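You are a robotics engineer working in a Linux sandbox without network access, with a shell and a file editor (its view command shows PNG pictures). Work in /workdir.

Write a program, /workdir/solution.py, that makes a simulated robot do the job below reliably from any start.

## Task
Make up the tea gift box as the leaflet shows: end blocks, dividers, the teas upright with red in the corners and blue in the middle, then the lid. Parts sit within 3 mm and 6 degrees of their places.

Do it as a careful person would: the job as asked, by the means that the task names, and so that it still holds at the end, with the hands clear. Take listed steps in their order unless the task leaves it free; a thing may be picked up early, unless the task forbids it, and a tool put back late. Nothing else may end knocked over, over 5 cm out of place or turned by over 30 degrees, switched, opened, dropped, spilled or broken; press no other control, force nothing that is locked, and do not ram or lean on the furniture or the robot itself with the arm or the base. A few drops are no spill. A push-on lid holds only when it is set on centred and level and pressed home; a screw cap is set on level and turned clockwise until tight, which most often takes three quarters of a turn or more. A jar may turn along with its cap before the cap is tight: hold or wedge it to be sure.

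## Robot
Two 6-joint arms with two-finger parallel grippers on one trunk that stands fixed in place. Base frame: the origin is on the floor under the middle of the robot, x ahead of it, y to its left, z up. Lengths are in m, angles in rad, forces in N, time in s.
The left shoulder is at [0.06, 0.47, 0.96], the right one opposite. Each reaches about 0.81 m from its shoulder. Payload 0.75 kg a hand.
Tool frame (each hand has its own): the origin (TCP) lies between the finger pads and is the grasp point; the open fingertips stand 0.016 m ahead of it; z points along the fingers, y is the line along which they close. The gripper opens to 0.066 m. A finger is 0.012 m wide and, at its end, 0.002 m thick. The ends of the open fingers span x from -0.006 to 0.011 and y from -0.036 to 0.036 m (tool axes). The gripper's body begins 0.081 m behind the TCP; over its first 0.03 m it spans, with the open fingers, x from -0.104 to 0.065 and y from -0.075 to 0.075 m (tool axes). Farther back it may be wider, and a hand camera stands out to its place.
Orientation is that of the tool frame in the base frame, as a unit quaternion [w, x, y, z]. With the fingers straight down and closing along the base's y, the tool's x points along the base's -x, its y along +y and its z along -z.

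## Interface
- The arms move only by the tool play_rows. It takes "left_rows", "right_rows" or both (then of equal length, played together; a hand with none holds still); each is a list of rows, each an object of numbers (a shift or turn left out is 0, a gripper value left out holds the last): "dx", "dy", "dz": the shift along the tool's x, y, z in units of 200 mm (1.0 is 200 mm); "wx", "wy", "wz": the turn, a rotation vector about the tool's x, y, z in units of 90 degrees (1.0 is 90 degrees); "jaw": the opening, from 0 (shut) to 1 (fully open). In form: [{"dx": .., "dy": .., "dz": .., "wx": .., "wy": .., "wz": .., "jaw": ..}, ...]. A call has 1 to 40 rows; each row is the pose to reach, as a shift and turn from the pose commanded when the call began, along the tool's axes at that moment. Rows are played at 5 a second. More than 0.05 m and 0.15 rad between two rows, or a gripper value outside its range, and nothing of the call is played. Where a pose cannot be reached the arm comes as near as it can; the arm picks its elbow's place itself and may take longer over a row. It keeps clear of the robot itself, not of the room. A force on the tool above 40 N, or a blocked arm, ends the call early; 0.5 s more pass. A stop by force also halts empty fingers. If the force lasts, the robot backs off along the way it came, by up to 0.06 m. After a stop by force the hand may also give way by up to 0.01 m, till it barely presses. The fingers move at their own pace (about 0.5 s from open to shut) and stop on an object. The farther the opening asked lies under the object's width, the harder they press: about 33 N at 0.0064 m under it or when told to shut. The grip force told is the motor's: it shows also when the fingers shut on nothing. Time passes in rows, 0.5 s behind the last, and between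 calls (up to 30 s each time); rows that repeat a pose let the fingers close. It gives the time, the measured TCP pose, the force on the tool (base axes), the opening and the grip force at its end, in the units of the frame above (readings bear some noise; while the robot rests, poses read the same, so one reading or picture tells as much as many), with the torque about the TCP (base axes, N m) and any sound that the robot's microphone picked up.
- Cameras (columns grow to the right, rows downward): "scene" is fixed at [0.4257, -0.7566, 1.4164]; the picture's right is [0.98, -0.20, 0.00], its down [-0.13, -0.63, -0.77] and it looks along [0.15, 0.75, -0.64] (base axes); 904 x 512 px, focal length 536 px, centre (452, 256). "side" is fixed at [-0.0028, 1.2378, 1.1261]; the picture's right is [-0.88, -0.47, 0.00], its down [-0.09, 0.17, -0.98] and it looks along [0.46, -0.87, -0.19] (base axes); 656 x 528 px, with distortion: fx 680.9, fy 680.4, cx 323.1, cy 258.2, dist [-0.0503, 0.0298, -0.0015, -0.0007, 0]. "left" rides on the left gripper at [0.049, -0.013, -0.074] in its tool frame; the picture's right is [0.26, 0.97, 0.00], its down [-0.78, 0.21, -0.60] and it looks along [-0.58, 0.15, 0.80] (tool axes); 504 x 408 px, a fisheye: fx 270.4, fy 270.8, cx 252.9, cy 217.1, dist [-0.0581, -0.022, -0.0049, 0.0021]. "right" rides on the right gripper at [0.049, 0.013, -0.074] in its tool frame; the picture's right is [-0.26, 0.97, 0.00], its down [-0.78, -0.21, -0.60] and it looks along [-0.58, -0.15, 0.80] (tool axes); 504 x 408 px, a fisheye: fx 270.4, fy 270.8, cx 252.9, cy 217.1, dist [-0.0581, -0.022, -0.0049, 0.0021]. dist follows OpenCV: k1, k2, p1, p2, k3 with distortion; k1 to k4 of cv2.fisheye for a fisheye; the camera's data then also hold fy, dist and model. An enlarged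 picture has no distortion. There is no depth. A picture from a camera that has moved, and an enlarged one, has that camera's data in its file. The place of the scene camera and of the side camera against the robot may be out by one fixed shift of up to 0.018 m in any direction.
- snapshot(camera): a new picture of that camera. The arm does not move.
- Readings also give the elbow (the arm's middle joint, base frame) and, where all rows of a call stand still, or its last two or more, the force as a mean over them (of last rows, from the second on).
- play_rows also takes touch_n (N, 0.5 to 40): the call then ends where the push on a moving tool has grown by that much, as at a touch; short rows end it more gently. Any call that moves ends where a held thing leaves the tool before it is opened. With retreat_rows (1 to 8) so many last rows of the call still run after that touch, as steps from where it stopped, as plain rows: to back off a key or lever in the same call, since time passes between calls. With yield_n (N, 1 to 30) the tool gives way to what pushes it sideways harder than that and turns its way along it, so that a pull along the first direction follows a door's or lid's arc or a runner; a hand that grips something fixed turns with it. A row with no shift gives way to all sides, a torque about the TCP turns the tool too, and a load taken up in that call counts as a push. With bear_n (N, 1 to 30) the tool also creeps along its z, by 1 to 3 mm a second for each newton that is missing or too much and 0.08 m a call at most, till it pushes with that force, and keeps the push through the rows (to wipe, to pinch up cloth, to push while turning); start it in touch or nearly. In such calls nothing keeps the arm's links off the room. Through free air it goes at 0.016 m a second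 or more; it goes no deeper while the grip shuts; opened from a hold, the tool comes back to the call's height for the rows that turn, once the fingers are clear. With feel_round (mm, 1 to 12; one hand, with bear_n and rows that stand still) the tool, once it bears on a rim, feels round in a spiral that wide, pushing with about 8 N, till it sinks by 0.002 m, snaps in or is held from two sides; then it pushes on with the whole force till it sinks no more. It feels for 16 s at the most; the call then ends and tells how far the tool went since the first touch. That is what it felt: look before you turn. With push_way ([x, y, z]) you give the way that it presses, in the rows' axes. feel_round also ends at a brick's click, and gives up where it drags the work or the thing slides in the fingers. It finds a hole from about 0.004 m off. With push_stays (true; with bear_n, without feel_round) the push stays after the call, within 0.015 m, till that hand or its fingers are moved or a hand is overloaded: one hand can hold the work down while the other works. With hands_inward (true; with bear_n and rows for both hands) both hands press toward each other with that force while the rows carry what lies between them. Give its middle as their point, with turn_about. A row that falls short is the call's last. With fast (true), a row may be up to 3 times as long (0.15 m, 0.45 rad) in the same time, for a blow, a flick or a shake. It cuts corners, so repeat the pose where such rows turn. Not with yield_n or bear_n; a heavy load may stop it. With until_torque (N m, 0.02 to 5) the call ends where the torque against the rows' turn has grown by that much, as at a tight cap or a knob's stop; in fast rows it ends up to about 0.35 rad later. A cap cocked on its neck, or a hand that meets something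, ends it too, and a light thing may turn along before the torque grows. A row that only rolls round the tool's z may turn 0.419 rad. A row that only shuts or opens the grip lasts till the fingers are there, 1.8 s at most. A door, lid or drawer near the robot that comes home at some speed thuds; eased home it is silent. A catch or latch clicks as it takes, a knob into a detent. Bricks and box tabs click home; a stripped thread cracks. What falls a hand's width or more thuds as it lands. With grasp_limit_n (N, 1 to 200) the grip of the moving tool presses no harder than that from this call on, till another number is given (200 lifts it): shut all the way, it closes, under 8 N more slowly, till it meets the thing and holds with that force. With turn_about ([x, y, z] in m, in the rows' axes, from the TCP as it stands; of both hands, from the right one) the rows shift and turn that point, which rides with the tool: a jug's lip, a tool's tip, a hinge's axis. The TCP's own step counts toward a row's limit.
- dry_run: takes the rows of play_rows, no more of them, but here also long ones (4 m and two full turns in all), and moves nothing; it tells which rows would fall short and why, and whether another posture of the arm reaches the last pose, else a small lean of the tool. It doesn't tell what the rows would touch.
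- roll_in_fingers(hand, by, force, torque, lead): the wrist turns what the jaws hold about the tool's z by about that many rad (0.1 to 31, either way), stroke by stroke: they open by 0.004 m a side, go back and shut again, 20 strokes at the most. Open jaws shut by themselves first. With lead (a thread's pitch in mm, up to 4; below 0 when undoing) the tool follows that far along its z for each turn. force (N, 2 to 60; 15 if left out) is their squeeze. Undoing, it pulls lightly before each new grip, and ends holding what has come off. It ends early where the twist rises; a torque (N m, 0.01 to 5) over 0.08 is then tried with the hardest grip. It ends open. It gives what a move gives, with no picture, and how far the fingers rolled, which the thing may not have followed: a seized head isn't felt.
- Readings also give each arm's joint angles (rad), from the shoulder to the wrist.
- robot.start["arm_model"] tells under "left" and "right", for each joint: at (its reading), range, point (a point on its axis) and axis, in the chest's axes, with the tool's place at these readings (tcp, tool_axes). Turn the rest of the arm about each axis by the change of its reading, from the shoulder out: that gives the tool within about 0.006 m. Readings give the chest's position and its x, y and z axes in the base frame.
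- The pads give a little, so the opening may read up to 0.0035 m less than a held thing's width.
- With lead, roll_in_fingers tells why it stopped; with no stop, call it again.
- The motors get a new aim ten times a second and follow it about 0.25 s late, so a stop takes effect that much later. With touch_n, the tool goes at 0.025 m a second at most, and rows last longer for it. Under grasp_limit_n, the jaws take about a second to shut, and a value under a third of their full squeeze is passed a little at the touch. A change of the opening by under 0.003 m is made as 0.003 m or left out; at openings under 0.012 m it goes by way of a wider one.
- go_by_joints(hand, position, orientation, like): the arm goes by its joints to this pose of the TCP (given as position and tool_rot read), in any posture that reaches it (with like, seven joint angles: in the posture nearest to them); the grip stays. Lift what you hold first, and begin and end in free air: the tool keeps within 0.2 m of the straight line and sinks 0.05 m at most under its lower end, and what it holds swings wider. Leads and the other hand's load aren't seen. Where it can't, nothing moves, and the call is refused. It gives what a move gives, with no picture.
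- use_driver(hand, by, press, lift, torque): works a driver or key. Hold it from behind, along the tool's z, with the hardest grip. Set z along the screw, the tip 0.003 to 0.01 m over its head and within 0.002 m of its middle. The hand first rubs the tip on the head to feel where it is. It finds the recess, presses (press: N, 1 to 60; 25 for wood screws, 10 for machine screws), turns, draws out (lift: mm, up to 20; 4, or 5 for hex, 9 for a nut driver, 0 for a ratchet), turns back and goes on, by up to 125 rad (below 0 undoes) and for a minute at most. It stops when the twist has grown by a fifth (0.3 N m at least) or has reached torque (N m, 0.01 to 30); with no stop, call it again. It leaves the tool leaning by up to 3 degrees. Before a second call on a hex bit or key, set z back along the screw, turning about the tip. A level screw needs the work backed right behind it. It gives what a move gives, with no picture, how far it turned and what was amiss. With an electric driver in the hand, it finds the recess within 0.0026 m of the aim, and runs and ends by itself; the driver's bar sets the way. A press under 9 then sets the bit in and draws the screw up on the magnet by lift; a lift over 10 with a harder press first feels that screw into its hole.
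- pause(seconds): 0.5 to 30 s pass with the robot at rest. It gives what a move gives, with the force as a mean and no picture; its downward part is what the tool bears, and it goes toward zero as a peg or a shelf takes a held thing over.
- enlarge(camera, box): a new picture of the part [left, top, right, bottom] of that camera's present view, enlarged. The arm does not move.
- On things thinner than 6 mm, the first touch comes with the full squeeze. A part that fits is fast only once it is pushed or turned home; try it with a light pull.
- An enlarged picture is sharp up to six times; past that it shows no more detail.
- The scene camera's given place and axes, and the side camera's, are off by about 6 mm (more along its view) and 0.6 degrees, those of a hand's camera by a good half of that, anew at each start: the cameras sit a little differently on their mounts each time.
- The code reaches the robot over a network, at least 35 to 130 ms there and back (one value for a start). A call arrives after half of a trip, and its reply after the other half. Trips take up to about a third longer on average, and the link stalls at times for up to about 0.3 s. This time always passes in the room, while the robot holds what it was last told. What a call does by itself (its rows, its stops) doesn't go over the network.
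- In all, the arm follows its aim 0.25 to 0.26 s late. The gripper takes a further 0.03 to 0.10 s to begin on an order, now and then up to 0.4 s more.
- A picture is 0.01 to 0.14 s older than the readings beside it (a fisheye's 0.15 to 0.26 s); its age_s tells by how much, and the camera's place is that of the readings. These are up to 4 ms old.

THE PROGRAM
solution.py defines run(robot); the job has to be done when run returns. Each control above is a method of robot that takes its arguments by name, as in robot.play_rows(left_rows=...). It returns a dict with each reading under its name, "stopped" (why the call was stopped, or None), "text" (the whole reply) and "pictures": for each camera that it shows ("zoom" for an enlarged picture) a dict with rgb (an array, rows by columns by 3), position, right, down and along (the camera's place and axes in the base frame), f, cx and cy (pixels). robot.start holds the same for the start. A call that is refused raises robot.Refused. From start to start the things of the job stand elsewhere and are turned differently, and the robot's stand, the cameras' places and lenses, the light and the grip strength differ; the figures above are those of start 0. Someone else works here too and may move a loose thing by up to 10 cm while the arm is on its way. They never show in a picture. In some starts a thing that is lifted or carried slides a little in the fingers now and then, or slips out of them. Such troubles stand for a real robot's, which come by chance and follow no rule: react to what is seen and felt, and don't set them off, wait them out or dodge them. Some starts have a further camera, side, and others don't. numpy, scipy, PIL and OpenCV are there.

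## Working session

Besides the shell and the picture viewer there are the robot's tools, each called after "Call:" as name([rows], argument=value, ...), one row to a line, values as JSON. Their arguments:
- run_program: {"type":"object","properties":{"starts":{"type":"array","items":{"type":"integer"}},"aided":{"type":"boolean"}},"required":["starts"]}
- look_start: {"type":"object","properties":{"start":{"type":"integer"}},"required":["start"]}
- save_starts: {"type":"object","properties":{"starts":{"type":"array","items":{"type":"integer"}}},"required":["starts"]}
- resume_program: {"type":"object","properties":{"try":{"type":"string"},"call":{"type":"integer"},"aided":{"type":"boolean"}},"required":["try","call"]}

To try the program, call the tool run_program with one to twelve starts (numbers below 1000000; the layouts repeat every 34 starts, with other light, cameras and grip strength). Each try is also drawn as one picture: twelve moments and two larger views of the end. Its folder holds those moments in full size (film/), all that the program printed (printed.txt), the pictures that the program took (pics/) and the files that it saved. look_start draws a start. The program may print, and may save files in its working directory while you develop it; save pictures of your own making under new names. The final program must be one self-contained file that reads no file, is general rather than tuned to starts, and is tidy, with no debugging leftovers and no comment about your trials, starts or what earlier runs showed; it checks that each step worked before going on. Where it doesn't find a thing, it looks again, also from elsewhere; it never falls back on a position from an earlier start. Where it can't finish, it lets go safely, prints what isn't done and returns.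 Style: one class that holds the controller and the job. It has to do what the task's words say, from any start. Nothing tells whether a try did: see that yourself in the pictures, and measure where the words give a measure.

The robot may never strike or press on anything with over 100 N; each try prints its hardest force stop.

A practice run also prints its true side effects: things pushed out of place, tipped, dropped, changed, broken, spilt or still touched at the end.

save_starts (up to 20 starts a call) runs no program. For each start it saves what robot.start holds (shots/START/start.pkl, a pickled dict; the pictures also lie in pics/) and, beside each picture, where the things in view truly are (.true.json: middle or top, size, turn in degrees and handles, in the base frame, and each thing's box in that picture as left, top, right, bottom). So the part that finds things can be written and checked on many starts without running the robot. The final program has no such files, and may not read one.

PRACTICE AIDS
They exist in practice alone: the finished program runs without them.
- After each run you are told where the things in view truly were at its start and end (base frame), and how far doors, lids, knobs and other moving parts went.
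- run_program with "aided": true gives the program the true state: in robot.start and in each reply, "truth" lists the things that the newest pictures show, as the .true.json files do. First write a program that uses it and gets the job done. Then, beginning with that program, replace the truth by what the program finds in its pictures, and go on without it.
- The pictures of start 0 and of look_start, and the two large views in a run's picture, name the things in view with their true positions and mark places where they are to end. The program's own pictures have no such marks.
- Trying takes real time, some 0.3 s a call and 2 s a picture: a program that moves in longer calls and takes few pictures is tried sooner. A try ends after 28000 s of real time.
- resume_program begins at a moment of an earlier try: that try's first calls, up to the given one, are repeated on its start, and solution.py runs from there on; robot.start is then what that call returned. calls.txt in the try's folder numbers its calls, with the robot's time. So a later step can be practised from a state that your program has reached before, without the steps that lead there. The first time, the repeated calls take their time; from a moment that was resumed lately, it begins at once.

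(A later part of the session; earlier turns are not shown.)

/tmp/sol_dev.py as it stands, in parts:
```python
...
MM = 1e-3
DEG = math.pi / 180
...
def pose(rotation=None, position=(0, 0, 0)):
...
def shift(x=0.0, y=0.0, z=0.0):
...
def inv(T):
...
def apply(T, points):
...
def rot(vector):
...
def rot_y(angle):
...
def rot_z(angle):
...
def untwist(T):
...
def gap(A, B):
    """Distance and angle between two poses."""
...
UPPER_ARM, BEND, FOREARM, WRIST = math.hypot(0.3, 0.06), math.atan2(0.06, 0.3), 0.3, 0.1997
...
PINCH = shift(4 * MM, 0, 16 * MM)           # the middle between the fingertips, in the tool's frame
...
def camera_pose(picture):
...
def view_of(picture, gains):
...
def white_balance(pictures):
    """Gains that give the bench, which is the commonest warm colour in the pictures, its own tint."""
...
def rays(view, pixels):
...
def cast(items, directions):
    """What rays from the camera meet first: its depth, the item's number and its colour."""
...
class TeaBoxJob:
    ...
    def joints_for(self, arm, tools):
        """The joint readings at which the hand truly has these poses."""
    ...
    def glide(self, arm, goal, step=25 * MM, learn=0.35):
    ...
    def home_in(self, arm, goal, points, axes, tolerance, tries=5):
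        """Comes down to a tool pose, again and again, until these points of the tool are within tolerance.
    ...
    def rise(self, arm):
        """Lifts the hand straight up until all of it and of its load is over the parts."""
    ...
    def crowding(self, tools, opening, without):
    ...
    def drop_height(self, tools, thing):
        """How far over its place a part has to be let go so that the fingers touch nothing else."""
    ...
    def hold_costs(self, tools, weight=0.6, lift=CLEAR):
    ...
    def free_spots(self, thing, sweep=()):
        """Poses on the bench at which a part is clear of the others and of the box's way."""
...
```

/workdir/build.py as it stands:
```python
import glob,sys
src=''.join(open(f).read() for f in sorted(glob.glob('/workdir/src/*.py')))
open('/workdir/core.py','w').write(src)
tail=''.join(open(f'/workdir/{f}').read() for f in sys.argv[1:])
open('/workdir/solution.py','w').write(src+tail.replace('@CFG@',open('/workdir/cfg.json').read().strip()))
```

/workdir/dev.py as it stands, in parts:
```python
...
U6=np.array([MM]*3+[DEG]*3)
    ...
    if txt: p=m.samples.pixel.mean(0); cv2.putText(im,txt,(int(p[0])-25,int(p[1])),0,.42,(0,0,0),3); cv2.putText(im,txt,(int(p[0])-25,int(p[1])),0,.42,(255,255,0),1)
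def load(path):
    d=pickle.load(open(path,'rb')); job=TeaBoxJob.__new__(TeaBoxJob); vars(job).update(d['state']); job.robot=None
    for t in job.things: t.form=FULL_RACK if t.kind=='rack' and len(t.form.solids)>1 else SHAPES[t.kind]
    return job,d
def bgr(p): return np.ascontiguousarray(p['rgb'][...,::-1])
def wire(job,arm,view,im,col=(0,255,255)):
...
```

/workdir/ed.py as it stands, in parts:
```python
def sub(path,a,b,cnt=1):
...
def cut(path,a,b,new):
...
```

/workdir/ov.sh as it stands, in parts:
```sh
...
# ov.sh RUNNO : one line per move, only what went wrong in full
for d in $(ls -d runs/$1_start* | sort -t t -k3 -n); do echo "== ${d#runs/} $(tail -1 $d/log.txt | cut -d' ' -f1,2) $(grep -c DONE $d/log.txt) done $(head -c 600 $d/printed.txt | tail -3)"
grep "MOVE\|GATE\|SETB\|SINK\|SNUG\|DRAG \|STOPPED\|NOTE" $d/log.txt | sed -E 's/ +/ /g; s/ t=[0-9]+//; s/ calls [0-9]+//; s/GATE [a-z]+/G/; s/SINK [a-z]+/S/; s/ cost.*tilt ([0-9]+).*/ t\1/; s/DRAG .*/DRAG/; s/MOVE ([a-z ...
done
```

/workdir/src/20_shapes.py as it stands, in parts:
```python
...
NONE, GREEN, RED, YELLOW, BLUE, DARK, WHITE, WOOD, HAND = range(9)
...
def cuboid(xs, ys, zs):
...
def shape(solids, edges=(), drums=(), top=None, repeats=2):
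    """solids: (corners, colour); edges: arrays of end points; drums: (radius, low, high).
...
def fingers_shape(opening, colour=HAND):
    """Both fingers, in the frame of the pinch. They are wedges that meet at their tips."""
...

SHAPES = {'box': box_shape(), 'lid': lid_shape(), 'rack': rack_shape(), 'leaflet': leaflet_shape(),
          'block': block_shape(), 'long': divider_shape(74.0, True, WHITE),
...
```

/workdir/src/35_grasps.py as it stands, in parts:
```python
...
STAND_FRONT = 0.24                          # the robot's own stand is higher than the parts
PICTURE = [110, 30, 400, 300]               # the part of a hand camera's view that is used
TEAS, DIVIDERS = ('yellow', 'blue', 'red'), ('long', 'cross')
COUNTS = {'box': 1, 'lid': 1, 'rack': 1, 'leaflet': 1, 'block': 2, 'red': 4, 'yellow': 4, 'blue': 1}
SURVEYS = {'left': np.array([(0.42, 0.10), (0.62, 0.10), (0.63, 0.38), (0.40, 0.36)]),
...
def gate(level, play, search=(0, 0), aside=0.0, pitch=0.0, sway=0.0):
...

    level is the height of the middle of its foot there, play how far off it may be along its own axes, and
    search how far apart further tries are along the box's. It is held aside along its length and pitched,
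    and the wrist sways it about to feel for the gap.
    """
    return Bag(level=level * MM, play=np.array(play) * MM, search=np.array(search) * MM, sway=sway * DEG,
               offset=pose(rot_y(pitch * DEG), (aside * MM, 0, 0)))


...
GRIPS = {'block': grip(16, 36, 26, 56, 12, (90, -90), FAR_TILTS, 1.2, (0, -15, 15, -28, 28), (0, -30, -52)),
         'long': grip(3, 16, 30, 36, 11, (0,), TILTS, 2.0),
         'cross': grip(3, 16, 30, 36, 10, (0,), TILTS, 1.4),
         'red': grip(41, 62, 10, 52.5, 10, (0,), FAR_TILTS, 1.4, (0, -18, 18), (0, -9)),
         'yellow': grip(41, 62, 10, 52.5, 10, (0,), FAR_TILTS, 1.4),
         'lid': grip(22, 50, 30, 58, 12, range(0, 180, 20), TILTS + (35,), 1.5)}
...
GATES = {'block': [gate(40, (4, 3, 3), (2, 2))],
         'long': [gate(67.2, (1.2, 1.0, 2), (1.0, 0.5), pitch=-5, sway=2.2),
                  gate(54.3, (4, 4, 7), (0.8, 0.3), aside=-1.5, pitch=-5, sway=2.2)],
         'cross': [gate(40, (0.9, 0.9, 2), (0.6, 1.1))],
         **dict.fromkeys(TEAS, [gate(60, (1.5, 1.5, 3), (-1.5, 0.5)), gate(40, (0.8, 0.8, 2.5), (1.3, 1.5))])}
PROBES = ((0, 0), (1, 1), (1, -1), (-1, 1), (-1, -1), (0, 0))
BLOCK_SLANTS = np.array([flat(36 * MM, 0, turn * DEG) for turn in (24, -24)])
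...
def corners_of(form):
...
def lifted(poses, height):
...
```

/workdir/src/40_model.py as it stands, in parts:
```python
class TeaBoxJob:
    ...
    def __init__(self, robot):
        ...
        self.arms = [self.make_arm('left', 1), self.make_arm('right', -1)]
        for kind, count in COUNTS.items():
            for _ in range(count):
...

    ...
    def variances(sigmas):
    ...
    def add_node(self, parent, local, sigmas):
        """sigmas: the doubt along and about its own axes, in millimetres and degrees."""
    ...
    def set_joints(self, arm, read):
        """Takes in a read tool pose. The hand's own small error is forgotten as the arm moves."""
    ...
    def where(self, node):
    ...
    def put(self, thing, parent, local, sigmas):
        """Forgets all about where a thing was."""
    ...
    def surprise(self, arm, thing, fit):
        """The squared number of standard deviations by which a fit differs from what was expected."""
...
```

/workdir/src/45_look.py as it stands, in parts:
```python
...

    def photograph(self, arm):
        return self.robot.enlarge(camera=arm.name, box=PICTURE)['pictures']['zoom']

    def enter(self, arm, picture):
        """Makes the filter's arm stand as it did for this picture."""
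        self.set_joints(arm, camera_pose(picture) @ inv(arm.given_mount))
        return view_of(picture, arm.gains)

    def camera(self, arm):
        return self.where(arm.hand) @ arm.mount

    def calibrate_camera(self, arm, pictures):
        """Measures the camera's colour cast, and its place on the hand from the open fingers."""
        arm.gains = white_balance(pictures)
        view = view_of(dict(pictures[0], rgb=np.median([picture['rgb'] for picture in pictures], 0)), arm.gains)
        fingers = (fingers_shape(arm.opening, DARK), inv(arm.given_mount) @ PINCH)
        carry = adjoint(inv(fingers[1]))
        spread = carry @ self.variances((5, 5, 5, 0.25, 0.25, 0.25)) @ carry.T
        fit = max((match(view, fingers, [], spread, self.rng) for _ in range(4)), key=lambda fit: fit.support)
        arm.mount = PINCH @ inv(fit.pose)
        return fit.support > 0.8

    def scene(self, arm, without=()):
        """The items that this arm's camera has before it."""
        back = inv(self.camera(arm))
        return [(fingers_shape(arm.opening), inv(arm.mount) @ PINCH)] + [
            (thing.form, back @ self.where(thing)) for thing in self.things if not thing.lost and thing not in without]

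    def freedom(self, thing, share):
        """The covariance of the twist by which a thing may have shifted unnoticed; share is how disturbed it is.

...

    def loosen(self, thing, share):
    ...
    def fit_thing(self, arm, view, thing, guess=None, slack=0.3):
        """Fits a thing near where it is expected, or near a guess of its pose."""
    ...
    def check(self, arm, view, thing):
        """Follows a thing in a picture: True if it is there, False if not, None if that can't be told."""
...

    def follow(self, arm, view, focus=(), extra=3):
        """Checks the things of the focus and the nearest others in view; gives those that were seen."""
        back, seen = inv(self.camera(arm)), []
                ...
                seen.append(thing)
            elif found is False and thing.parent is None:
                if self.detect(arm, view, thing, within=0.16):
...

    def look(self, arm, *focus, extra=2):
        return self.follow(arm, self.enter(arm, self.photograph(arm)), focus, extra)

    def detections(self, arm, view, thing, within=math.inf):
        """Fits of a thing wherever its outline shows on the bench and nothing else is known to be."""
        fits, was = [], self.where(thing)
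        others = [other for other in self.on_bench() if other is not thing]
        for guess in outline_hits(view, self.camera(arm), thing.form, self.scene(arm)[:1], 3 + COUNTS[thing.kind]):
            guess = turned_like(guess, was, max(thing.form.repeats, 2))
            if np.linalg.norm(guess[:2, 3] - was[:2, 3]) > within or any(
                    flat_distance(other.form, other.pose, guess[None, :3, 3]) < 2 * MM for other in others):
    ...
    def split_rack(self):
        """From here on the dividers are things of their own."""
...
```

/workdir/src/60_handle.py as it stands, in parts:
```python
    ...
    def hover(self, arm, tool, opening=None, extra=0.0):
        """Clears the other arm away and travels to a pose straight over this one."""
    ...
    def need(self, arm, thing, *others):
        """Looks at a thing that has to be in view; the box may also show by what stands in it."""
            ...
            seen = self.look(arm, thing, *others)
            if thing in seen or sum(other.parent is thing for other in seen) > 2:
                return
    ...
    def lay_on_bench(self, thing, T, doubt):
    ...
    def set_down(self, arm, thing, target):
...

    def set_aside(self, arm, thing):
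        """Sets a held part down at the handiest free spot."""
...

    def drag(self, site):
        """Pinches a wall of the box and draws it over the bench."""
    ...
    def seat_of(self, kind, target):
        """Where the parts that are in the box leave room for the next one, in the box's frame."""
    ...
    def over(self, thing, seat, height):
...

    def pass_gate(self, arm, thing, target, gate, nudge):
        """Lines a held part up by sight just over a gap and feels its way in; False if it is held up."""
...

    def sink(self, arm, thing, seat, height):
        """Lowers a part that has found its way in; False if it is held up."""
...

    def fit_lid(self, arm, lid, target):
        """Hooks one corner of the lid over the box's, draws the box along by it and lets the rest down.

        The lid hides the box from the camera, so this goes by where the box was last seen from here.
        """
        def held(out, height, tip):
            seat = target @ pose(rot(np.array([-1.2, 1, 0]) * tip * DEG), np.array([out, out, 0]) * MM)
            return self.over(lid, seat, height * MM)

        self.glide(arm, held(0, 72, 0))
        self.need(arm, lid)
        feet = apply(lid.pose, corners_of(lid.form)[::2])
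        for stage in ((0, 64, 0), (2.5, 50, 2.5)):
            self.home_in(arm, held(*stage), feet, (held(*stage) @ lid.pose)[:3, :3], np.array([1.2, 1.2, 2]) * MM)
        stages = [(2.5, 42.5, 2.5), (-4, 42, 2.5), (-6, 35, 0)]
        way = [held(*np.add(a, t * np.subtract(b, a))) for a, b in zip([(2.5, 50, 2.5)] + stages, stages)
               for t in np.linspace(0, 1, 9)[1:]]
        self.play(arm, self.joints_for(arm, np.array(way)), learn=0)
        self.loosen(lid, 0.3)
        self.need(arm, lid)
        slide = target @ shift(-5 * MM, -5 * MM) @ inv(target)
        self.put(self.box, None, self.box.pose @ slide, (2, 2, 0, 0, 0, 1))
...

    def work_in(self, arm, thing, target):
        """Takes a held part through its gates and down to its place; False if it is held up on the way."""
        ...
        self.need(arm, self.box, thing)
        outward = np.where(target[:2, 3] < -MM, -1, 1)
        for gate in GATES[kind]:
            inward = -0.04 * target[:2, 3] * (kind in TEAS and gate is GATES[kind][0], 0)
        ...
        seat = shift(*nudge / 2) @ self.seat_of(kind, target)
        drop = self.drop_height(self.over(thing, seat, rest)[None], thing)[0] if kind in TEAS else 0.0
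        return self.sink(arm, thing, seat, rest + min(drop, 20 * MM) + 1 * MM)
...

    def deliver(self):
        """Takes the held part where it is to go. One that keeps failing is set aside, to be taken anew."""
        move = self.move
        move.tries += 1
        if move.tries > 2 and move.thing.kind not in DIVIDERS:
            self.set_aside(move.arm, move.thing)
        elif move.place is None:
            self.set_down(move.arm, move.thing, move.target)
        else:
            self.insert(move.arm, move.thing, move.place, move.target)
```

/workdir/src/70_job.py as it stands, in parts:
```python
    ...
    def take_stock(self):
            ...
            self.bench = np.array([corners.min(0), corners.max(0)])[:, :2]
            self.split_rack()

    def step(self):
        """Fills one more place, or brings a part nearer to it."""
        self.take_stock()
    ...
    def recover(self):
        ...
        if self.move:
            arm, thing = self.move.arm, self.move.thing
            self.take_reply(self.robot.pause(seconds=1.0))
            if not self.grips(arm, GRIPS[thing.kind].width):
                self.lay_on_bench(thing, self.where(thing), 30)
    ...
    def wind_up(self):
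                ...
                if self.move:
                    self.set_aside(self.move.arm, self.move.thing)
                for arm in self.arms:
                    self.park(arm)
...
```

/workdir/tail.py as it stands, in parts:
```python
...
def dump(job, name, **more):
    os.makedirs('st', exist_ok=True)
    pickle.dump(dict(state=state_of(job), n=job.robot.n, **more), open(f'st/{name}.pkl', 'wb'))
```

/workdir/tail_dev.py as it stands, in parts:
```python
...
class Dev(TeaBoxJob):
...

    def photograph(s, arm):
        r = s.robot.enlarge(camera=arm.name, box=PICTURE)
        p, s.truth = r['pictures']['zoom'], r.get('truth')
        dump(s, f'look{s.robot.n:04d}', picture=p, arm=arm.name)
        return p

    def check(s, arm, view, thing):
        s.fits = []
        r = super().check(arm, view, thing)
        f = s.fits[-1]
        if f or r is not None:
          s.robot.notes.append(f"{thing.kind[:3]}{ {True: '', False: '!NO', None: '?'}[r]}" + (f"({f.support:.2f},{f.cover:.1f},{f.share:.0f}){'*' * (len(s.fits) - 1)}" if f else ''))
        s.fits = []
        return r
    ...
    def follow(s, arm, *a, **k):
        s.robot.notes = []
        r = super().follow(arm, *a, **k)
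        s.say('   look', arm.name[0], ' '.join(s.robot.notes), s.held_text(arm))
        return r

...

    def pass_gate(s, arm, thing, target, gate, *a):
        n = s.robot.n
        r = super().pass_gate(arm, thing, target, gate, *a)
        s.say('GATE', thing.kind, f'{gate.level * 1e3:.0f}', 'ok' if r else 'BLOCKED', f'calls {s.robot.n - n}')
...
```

Call:
resume_program(try="023_start48", call=153, aided=true)

```text
start 48: the program ran to its end; ended at 257 s after 5 calls; force stops 0; side effects: tea long is still touched; picture: runs/024_start48/film.png
truly, at the start (base frame, m): tea gift box middle [0.555, 0.09, 0.76], turned -180.0 degrees; grooved end block middle [0.609, -0.116, 0.768], turned -68.0 degrees; grooved end block middle [0.487, -0.344, 0.768], turned 112.0 degrees; long divider middle [0.294, 0.33, 0.768], turned -83.0 degrees; cross divider middle [0.326, 0.334, 0.768], turned -83.0 degrees; long divider middle [0.358, 0.337, 0.768], turned -83.0 degrees; cross divider middle [0.39, 0.341, 0.768], turned -83.0 degrees; little tea carton middle [0.468, -0.425, 0.766], turned 119.0 degrees; tea tube middle [0.642, -0.425, 0.766], turned -135.0 degrees; little tea carton middle [0.537, -0.199, 0.766], turned 17.0 degrees; tea tube middle [0.312, -0.262, 0.766], turned 133.0 degrees; little tea carton middle [0.606, -0.283, 0.766], turned 83.0 degrees; tea tube middle [0.459, -0.166, 0.766], turned 24.0 degrees; little tea carton middle [0.345, 0.064, 0.766], turned -73.0 degrees; tea tube middle [0.421, -0.235, 0.766], turned 17.0 degrees; little tea carton middle [0.427, -0.028, 0.766], turned 167.0 degrees
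truly, at the end (base frame, m): tea gift box middle [0.5, 0.134, 0.76], turned 116.0 degrees; grooved end block middle [0.535, 0.065, 0.772], turned -64.0 degrees; grooved end block middle [0.466, 0.202, 0.772], turned 117.0 degrees; long divider middle [0.293, 0.33, 0.768], turned -83.0 degrees; cross divider middle [0.324, 0.334, 0.768], turned -83.0 degrees; long divider middle [0.479, 0.123, 0.822], turned -62.0 degrees; cross divider middle [0.388, 0.342, 0.768], turned -83.0 degrees; little tea carton middle [0.468, -0.425, 0.766], turned 119.0 degrees; tea tube middle [0.642, -0.425, 0.766], turned -135.0 degrees; little tea carton middle [0.537, -0.199, 0.766], turned 17.0 degrees; tea tube middle [0.312, -0.262, 0.766], turned 133.0 degrees; little tea carton middle [0.606, -0.283, 0.766], turned 83.0 degrees; tea tube middle [0.442, -0.154, 0.766], turned 35.0 degrees; little tea carton middle [0.345, 0.064, 0.766], turned -73.0 degrees; tea tube middle [0.421, -0.235, 0.766], turned 17.0 degrees; little tea carton middle [0.367, -0.113, 0.766], turned 140.0 degrees
full (512, 904, 3) 572.9 452.0 256.0
z45 (512, 904, 3) 3259.4 190.3 739.6
z65 (512, 904, 3) 2256.5 270.8 590.8
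tall (504, 504, 3) 276.2 215.1 433.1
raw (408, 504, 3) 270.4 252.9 217.1
```

```bash
cd /workdir; python - <<'E'
import pickle,cv2,numpy as np
o=pickle.load(open('runs/024_start48/out.pkl','rb'))
a=o['z45']['rgb']; b=o['tall']['rgb']; b=np.vstack([b,np.zeros((8,504,3),np.uint8)])
cv2.imwrite('v/a.png',np.hstack([a,b])[...,::-1])
E
```

```text
(no output)
```

View /workdir/v/a.png

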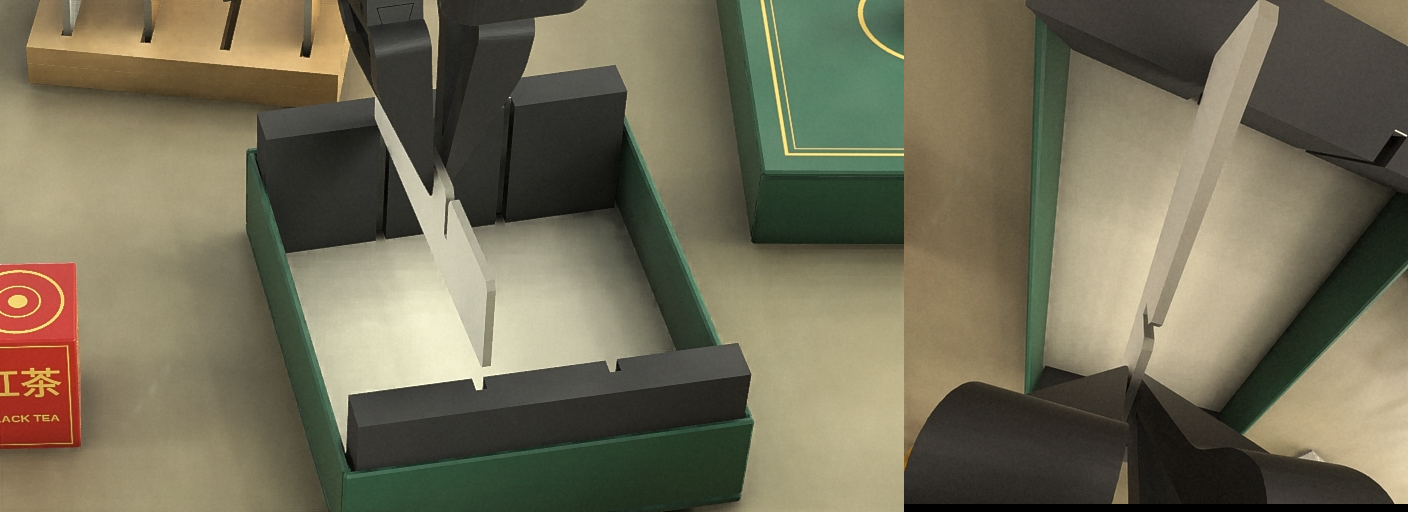

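```bash
cd /workdir; python - <<'E'
from ed import *
S='src/20_shapes.py'; G='src/35_grasps.py'; M='src/40_model.py'; L='src/45_look.py'; H='src/60_handle.py'; J='src/70_job.py'
sub(S,"SHAPES = {'box'",'''def hiding_shape(*spans):
    """A rough shape that only serves to tell what the robot hides."""
    return shape([(cuboid(*span), HAND) for span in spans])


GRIPPER = hiding_shape(((-24, 24), (-78, 78), (-78, -115)), ((-108, 72), (-32, 32), (-62, -125)),
                       ((-38, 38), (-42, 42), (-100, -225)))
LINK = hiding_shape(((-45, 45), (-45, 45), (-30, 330)))
SHAPES = {'box\'''')
sub(G,"PICTURE = [110, 30, 400, 300]               # the part of a hand camera's view that is used\n",
"PICTURE = [110, 30, 400, 300]               # the part of a hand camera's view that is used\nTALL_PICTURE = [130, 0, 380, 280]           # the same with a divider in the hand\n")
sub(M,"""        for kind, count in COUNTS.items():""","""        self.eye = Bag(name='scene', mount=np.eye(4), gains=None, hand=self.add_node(
            self.stand, camera_pose(robot.start['pictures']['scene']), (12, 12, 15, 0.6, 0.6, 0.6)))
        for kind, count in COUNTS.items():""")
cut(L,"    def photograph(","    def camera(",'''    def photograph(self, arm):
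        tall = self.move and self.move.thing.kind in DIVIDERS
        return self.robot.enlarge(camera=arm.name, box=TALL_PICTURE if tall else PICTURE)['pictures']['zoom']

    def enter(self, arm, picture):
        """Makes the filter's arm stand as it did for this picture."""
        self.set_joints(arm, camera_pose(picture) @ inv(arm.given_mount))
        return view_of(picture, arm.gains)

    def overview(self, point, radius):
        """The scene camera's view of a ball round a point.

        Its pose is let drift, so that it tells little more than how things stand to each other.
        """
        eye, whole = self.eye, self.robot.start['pictures']['scene']
        x, y, z = apply(inv(self.camera(eye)), point)
        size, half = np.array(whole['rgb'].shape[1::-1]), radius / z * whole['f']
        middle = np.clip(np.array([x, y]) / z * whole['f'] + (whole['cx'], whole['cy']), half, size - half)
        box = np.clip([middle - half, middle + half], 0, size).round().astype(int)
        picture = self.robot.enlarge(camera='scene', box=box.ravel().tolist())['pictures']['zoom']
        if eye.gains is None:
            eye.gains = white_balance([picture])
        self.cov[eye.hand.at, eye.hand.at] += self.variances((1, 1, 2, 0.05, 0.05, 0.15))
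        return view_of(picture, eye.gains)

''')
cut(L,"    def scene(","    def freedom(",'''    def robot_parts(self, arm):
        """The shapes and poses of the parts of the robot that this arm's camera, or the scene camera, may see."""
        if arm is not self.eye:
            return [(fingers_shape(arm.opening), self.where(arm.hand) @ PINCH)]
        parts = []
        for arm in self.arms:
            waist, shoulder, elbow = (arm.q + arm.offsets)[:3]
            upper = self.where(arm.base) @ pose(rot_z(waist) @ rot_y(shoulder + BEND))
            parts += self.robot_parts(arm) + [(GRIPPER, self.where(arm.hand)), (LINK, upper),
                                              (LINK, upper @ pose(rot_y(elbow - BEND), (0, 0, UPPER_ARM)))]
        return parts

    def scene(self, arm, without=()):
        """The items that this arm's camera has before it."""
        back = inv(self.camera(arm))
        things = [(thing.form, self.where(thing)) for thing in self.things if not thing.lost and thing not in without]
        return [(form, back @ T) for form, T in self.robot_parts(arm) + things]

''')
sub(L,"self.scene(arm)[:1]","self.scene(arm, self.things)")
E
cat > t_s.py <<'E'
from dev import *
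job,d=load('runs/023_start48/st/look0153.pkl')
o=pickle.load(open('runs/024_start48/out.pkl','rb'))
arm=job.arms[0]; held=job.move.thing
job.follow(arm,job.enter(arm,d['picture']),[held,job.box],2)
job.eye=Bag(name='scene', mount=np.eye(4), gains=white_balance([o['z65']]), hand=job.add_node(job.stand, camera_pose(o['full']), (12, 12, 15, 0.6, 0.6, 0.6)))
ims=[]
def rep(): print('in box',untwist(inv(job.move.target)@job.in_box(held))/U6,'eye',untwist(inv(camera_pose(o['full']))@job.eye.hand.pose)/U6)
rep()
for k in ('full','z45'):
    view=view_of(o[k],job.eye.gains); t=time.time()
    for th in [job.box]+job.filled[:2]+[held]:
        if th is held: job.loosen(held,0.5)
        f=job.fit_thing(job.eye,view,th); print(k,th.kind,f and (round(f.support,2),round(f.cover,2),round(f.share,1),round(job.surprise(job.eye,th,f),1)),job.check(job.eye,view,th))
    print(time.time()-t); rep()
    im=wire(job,job.eye,view,bgr(o[k]))
    px=np.dstack(np.meshgrid(np.arange(904),np.arange(512))).reshape(-1,2).astype(float)
    c=cast(job.scene(job.eye,job.things),rays(view,px))[1].reshape(512,904)
    e=cv2.morphologyEx((c+1).astype(np.uint8),cv2.MORPH_GRADIENT,np.ones((2,2)))>0
    im[e]=(255,0,255); ims.append(im)
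view=job.enter(arm,o['tall'])
for th in [held,job.box]+job.filled[:2]:
    f=job.fit_thing(arm,view,th); print('tall',th.kind,f and (round(f.support,2),round(f.cover,2),round(f.share,1),round(job.surprise(arm,th,f),1)),job.check(arm,view,th))
rep()
cv2.imwrite('v/a.png',np.hstack(ims))
E
python t_s.py
```

```text
Traceback (most recent call last):
  File "/workdir/t_s.py", line 5, in <module>
    job.follow(arm,job.enter(arm,d['picture']),[held,job.box],2)
    ~~~~~~~~~~^^^^^^^^^^^^^^^^^^^^^^^^^^^^^^^^^^^^^^^^^^^^^^^^^^
  File "/workdir/core.py", line 999, in follow
    found = self.check(arm, view, thing)
  File "/workdir/core.py", line 969, in check
    fit = self.fit_thing(arm, view, thing, slack=slack)
  File "/workdir/core.py", line 955, in fit_thing
    others = self.scene(arm, [thing] + [other for other in self.things if other.parent is thing])
  File "/workdir/core.py", line 928, in scene
    return [(form, back @ T) for form, T in self.robot_parts(arm) + things]
                                            ~~~~~~~~~~~~~~~~^^^^^
  File "/workdir/core.py", line 914, in robot_parts
    if arm is not self.eye:
                  ^^^^^^^^
AttributeError: 'TeaBoxJob' object has no attribute 'eye'
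```

View /workdir/v/a.png

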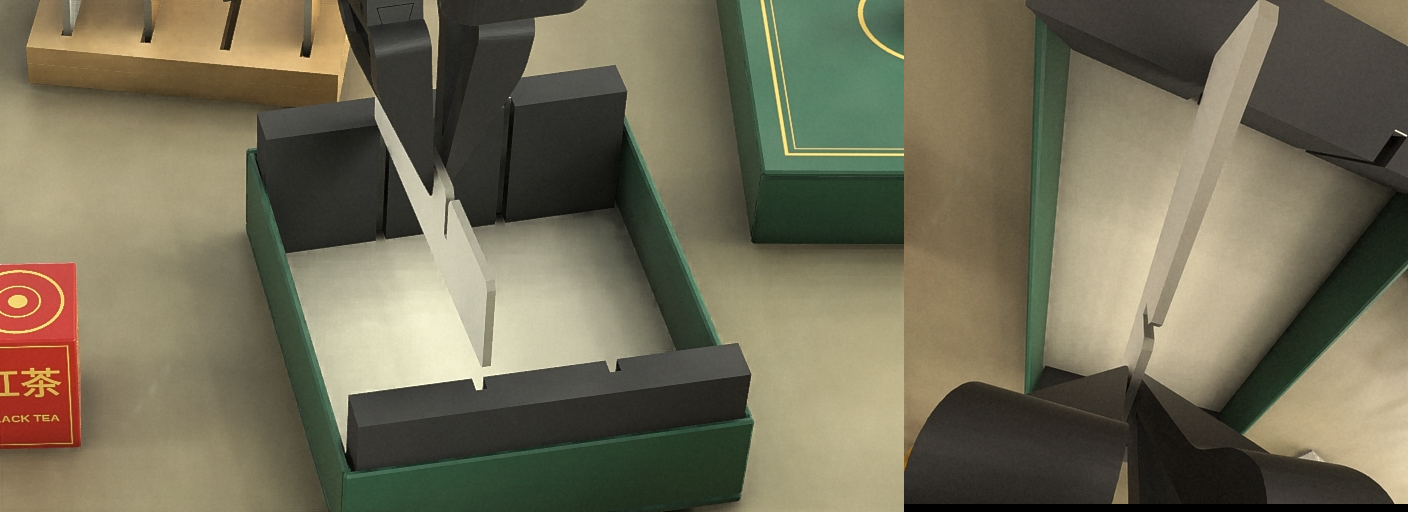

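```bash
cd /workdir; sed -i "s/^def load(path):/def load(path):\n    TeaBoxJob.eye=None/" dev.py; python t_s.py
```

```text
in box [ 8.79 -0.23 58.68 -0.12 -3.94  1.56] eye [0. 0. 0. 0. 0. 0.]
full box (0.96, 0.89, np.float64(11.6), np.float64(4.9)) True
full block (0.93, 0.87, np.float64(6.6), np.float64(6.4)) True
full block (0.92, 0.43, np.float64(8.4), np.float64(4.1)) True
full long (0.94, 1.0, np.float64(5.1), np.float64(3.8)) True
0.13481640815734863
in box [ 8.39 -0.04 59.37 -0.39 -3.81  1.6 ] eye [-2.04 -8.73 13.3  -0.35 -0.51 -0.93]
z45 box (0.97, 0.97, np.float64(7.7), np.float64(28.5)) True
z45 block (0.98, 0.96, np.float64(7.5), np.float64(10.6)) True
z45 block (0.82, 0.5, np.float64(6.5), np.float64(8.4)) True
z45 long (0.93, 1.0, np.float64(5.2), np.float64(19.2)) True
0.27210307121276855
in box [ 6.03 -0.1  59.71  0.29 -2.5   2.62] eye [ -2.16 -10.38   2.28  -0.46  -0.6   -0.53]
tall long (0.94, 1.0, np.float64(3.9), np.float64(3.9)) True
tall box (0.89, 0.97, np.float64(6.7), np.float64(26.1)) True
tall block (0.98, 0.97, np.float64(5.4), np.float64(9.5)) True
tall block (0.89, 0.8, np.float64(1.0), np.float64(6.3)) None
in box [ 5.82 -0.01 59.75  0.05 -2.66  2.04] eye [ -4.42 -14.23   2.79  -0.64  -0.49  -0.51]
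```

View /workdir/v/a.png

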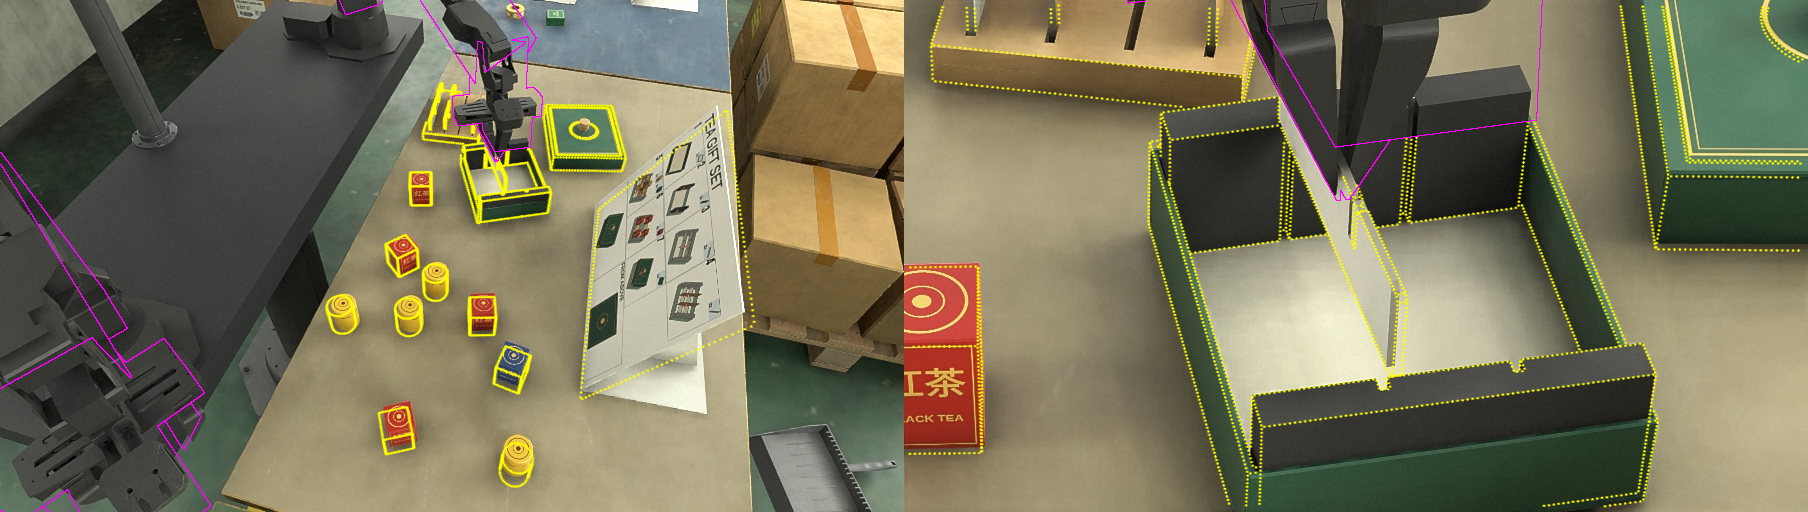

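```bash
cd /workdir; python - <<'E'
from ed import *
S='src/20_shapes.py'; G='src/35_grasps.py'; M='src/40_model.py'; L='src/45_look.py'; H='src/60_handle.py'; J='src/70_job.py'
sub(L,'''    def follow(self, arm, view, focus=(), extra=3):
        """Checks the things of the focus and the nearest others in view; gives those that were seen."""''',
'''    def follow(self, arm, view, focus=(), extra=3, sure=()):
        """Checks the things of the focus and the nearest others in view; gives those that were seen.

        One that is missing from the bench is sought nearby, unless it is sure to be there.
        """''')
sub(L,"elif found is False and thing.parent is None:","elif found is False and thing.parent is None and thing not in sure:")
cut(L,"    def look(","    def detections(",'''    def look(self, arm, *focus, extra=2):
        """Looks with a hand's camera, and at the box with the scene camera too; gives what was seen."""
        seen = []
        if self.box in focus:
            view = self.overview(apply(self.box.pose, (0, 0, 45 * MM)), 0.12)
            order = sorted(focus, key=lambda thing: (thing is not self.box, thing.parent is not self.box))
            seen = [thing for thing in order if self.check(self.eye, view, thing)]
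        return seen + self.follow(arm, self.enter(arm, self.photograph(arm)), focus, extra, seen)

''')
sub(H,"sum(other.parent is thing for other in seen) > 2","len({id(other) for other in seen if other.parent is thing}) > 2")
sub(J,"""            self.split_rack()
""","""            self.split_rack()
            for radius in (0.35, 0.25):
                self.follow(self.eye, self.overview(self.box.pose[:3, 3], radius), [self.box], 8, self.things)
""")
sub(G,"offset=pose(rot_y(pitch * DEG), (aside * MM, 0, 0)))","offsets=[pose(rot_y(end * pitch * DEG), (end * aside * MM, 0, 0)) for end in (1, -1)])")
sub(G,"It is held aside along its length and pitched,\n    and the wrist sways it about to feel for the gap.","It is held aside along its length and pitched,\n    with one end or the other leading, and the wrist sways it about to feel for the gap.")
cut(H,"    def pass_gate(","    def sink(",'''    def pass_gate(self, arm, thing, gate, mouth):
        """Lines a held part up by sight just over a gap and feels its way in; False if it is held up."""
        self.glide(arm, self.over(thing, mouth(gate), gate.level + (8 if gate.sway else 12) * MM))
        self.watch(arm, thing)
        goal = self.over(thing, mouth(gate), gate.level + 3.5 * MM)
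        self.home_in(arm, goal, apply(thing.pose, corners_of(thing.form)[::2]), (goal @ thing.pose)[:3, :3], gate.play)
        t = np.linspace(0, 1, 41)[1:] if gate.sway else np.ones(1)
        heights = gate.level + np.interp(t, (0, 1), (2.5 * MM, -PROBE_DEPTH))
        path = self.joints_for(arm, np.array([self.over(thing, mouth(gate), height) for height in heights]))
        path[:, 5] += gate.sway * np.sin(8 * math.pi * t)
        self.play(arm, path, learn=0)
        self.loosen(thing, 0.5)
        self.loosen(self.box, 0.25)
        self.watch(arm, thing)
        return self.has_reached(thing, mouth(gate), gate.level - PROBE_DEPTH, 3.0 * MM)

    def pass_gates(self, arm, thing, target):
        """Takes a held part through its gates, trying round about; gives the seat that it found, or None.

        A divider's end that is held up pivots in the fingers, so the other end leads next.
        """
        def mouth(gate):
            return shift(*nudge) @ self.seat_of(thing.kind, target) @ gate.offsets[end]

        gates, outward = GATES[thing.kind], np.where(target[:2, 3] < -MM, -1, 1)
        level, misses = 0, [0] * len(gates)
        while level < len(gates):
            if sum(misses) == len(PROBES):
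                return None
            gate = gates[level]
            nudge = PROBES[misses[level]] * gate.search * outward * (0.7, 1.0, 1.4)[self.move.tries % 3]
            if level == 0:
                nudge[0] -= 0.04 * target[0, 3] * (thing.kind in TEAS)
                end = int(inv(thing.pose)[0, 2] - self.move.held[0, 2] > 0.11)
            if self.pass_gate(arm, thing, gate, mouth):
                level += 1
                continue
            misses[level] += 1
            if level and not self.has_reached(thing, mouth(gates[0]), gates[0].level - PROBE_DEPTH, 2.5 * MM):
                level = 0
        return shift(*nudge / 2) @ self.seat_of(thing.kind, target)

''')
cut(H,"        outward = np.where(target[:2, 3] < -MM, -1, 1)\n        for gate in GATES","        drop = self.drop_height(self.over",'''        seat = self.pass_gates(arm, thing, target @ slant)
        if seat is None:
            return False
        if kind == 'block':
            return self.fit_block(arm, thing, target)
''')
sub(G,"PROBES = (","PROBE_DEPTH = 5.5 * MM\nPROBES = (")
cut(H,"    def fit_lid(","    def work_in(",'''    def fit_lid(self, arm, lid, target):
        """Hooks one corner of the lid over the box's, draws the box along by it and lets the rest down."""
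        def held(out, height, tip):
            seat = target @ pose(rot(np.array([-1.2, 1, 0]) * tip * DEG), np.array([out, out, 0]) * MM)
            return self.over(lid, seat, height * MM)

        self.glide(arm, held(0, 72, 0))
        self.watch(arm, lid)
        feet = apply(lid.pose, corners_of(lid.form)[::2])
        for stage in ((0, 64, 0), (2.5, 50, 2.5)):
            self.home_in(arm, held(*stage), feet, (held(*stage) @ lid.pose)[:3, :3], np.array([1.2, 1.2, 2]) * MM)
        stages = [(2.5, 42.5, 2.5), (-4, 42, 2.5), (-6, 35, 0)]
        way = [held(*np.add(a, t * np.subtract(b, a))) for a, b in zip([(2.5, 50, 2.5)] + stages, stages)
               for t in np.linspace(0, 1, 9)[1:]]
        self.play(arm, self.joints_for(arm, np.array(way)), learn=0)
        self.loosen(lid, 0.3)
        self.lay_on_bench(self.box, self.box.pose @ target @ shift(-5 * MM, -5 * MM) @ inv(target), 2.5)
        self.watch(arm, lid)
        return self.has_reached(lid, target, 35 * MM, 3.5 * MM) and self.sink(arm, lid, target, target[2, 3] - 4 * MM)

''')
cut(H,"    def set_aside(","    def drag(",'''    def handy_spot(self, arm, thing, grasp):
        """The free spot at which the arm holds a part best in this grasp."""
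        spots = self.free_spots(thing)
        costs = self.hold_costs((spots @ grasp)[None])[self.arms.index(arm), 0]
        return spots[np.argmin(costs + self.crowding(spots @ grasp, GRIPS[thing.kind].opening, [thing]))]

    def true_up(self, arm, thing):
        """Presses a divider that has pivoted in the fingers onto the bench, which turns it back."""
        grasp = pose(self.move.held[:3, :3], (inv(thing.pose) @ PINCH)[:3, 3]) @ inv(PINCH)
        tool = self.handy_spot(arm, thing, grasp) @ grasp
        self.hover(arm, tool)
        self.glide(arm, lifted(tool, -1 * MM), step=4 * MM, learn=0)
        self.put(thing, arm.hand, inv(grasp), (2, 0.25, 1.5, 0.6, 1.5, 0.35))
        self.rise(arm)
        self.need(arm, thing)

''')
cut(H,"    def deliver(",None,'''    def deliver(self):
        """Takes the held part where it is to go. One that keeps failing is set aside, to be taken anew."""
        move, arm, thing = self.move, self.move.arm, self.move.thing
        move.tries += 1
        if thing.kind in DIVIDERS and gap(inv(thing.pose), move.held)[1] > 11 * DEG:
            self.true_up(arm, thing)
        if move.tries > 2 and thing.kind not in DIVIDERS:
            self.set_down(arm, thing, self.handy_spot(arm, thing, inv(thing.pose)))
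        elif move.place is None:
            self.set_down(arm, thing, move.target)
        else:
            self.insert(arm, thing, move.place, move.target)
''')
sub(J,"""                    self.set_aside(self.move.arm, self.move.thing)
""","""                    arm, thing = self.move.arm, self.move.thing
                    self.set_down(arm, thing, self.handy_spot(arm, thing, inv(thing.pose)))
""")
T='tail_dev.py'
cut(T,"    def photograph(s","    def check(",'''    def photograph(s, arm):
        p = super().photograph(arm)
        s.truth = s.robot.log[-1].get('truth')
        dump(s, f'look{s.robot.n:04d}', picture=p, arm=arm.name)
        return p

    def overview(s, point, radius):
        v = super().overview(point, radius)
        dump(s, f'look{s.robot.n:04d}', picture=s.robot.last['pictures']['zoom'], arm='scene')
        s.robot.notes = ['E:']
        return v

''')
sub(T,"""        s.robot.notes = []
        r = super().follow(arm, *a, **k)
        s.say('   look', arm.name[0], ' '.join(s.robot.notes), s.held_text(arm))
""","""        if s.robot.notes:
            s.say('   eye', ' '.join(s.robot.notes), s.held_text(arm))
        s.robot.notes = []
        r = super().follow(arm, *a, **k)
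        s.say('   look', arm.name[0], ' '.join(s.robot.notes), s.held_text(arm))
        s.robot.notes = []
""")
sub(T,"""    def pass_gate(s, arm, thing, target, gate, *a):
        n = s.robot.n
        r = super().pass_gate(arm, thing, target, gate, *a)""","""    def true_up(s, *a):
        s.say('NOTE true up')
        super().true_up(*a)

    def pass_gate(s, arm, thing, gate, *a):
        n = s.robot.n
        r = super().pass_gate(arm, thing, gate, *a)""")
sub('tail.py',"            e = {a","            s.last = r\n            e = {a")
sub('tail.py',"    pickle.dump(dict(state","    if 'picture' in more:\n        more['picture'] = dict(more['picture'], rgb=None, jpg=cv2.imencode('.jpg', more['picture']['rgb'], [cv2.IMWRITE_JPEG_QUALITY, 97, cv2.IMWRITE_JPEG_SAMPLING_FACTOR, cv2.IMWRITE_JPEG_SAMPLING_FACTOR_444])[1])\n    pickle.dump(dict(state")
sub('dev.py',"    return job,d","    if 'jpg' in d.get('picture',{}): d['picture']['rgb']=cv2.imdecode(d['picture']['jpg'],1)\n    return job,d")
open('t_a.py','w').write('''from dev import *
run=sys.argv[1]; ims=[]; S=float(os.environ.get('S',0.7))
for n in sys.argv[2:]:
    job,d=load(f'runs/{run}/st/look{int(n):04d}.pkl')
    held=[job.move.thing] if job.move else []
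    if d['arm']=='scene':
        arm=job.eye; view=view_of(d['picture'],arm.gains)
        job.follow(arm,view,[job.box]+[t for t in job.filled if t]+held,0,job.things)
    else:
        arm=[a for a in job.arms if a.name==d['arm']][0]; view=job.enter(arm,d['picture'])
        job.follow(arm,view,held+[job.box]+[t for t in job.filled if t],3)
    im=bgr(d['picture']); raw=im.copy(); im=wire(job,arm,view,im)
    if d['arm']=='scene' and not os.environ.get('FULL'): raw,im=raw[:504,170:734].copy(),im[:504,170:734]
    cv2.putText(raw,n,(5,20),0,.7,(0,0,255),2)
    o=np.vstack([raw[:504],im[:504]]) if not os.environ.get('ONE') else im[:504]
    ims.append(cv2.resize(o,None,fx=S,fy=S,interpolation=cv2.INTER_AREA))
h=max(i.shape[0] for i in ims)
cv2.imwrite('v/a.png',np.hstack([np.pad(i,((0,h-i.shape[0]),(0,0),(0,0))) for i in ims]))
''')
E
python build.py tail.py tail_dev.py; python -c "import solution"; sed -i 's/ \$(head -c 600 \$d\/printed.txt | tail -3)/ $(tail -1 $d\/printed.txt | cut -c1-60)/; s/s\/BLOCKED\/X\//s\/BLOCKED\/X\/; s\/STOPPED.*\/STOP\/; s\/SETBACK (the )?\/!\/; s\/ where it should be\/\/; s\/stopped in row.*left the tool.*\/SLIP\//' ov.sh; cat ov.sh
```

```text
#!/bin/bash
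# ov.sh RUNNO : one line per move, only what went wrong in full
for d in $(ls -d runs/$1_start* | sort -t t -k3 -n); do echo "== ${d#runs/} $(tail -1 $d/log.txt | cut -d' ' -f1,2) $(grep -c DONE $d/log.txt) done $(tail -1 $d/printed.txt | cut -c1-60)"
grep "MOVE\|GATE\|SETB\|SINK\|SNUG\|DRAG \|STOPPED\|NOTE" $d/log.txt | sed -E 's/ +/ /g; s/ t=[0-9]+//; s/ calls [0-9]+//; s/GATE [a-z]+/G/; s/SINK [a-z]+/S/; s/ cost.*tilt ([0-9]+).*/ t\1/; s/DRAG .*/DRAG/; s/MOVE ([a-z]{3})[a-z]* ([lr])[a-z]* place /M \1 \2/; s/BLOCKED/X/; s/STOPPED.*/STOP/; s/SETBACK (the )?/!/; s/ where it should be//; s/stopped in row.*left the tool.*/SLIP/' | awk '/ M |DRAG|SNUG/{if(s!="")fl(); s=$0; bad=0; next} {if($NF!="ok")bad=1; $1=""; s=s " |" $0} function fl(){ if(bad){printf "\n  %s\n", s} else {split(s,a," "); printf " %s", (a[2]=="M"? (a[4]~/None/?"stage-":"") a[3] : a[2])} } END{fl(); print ""}' | grep -v '^$' | cut -c1-260
done
```

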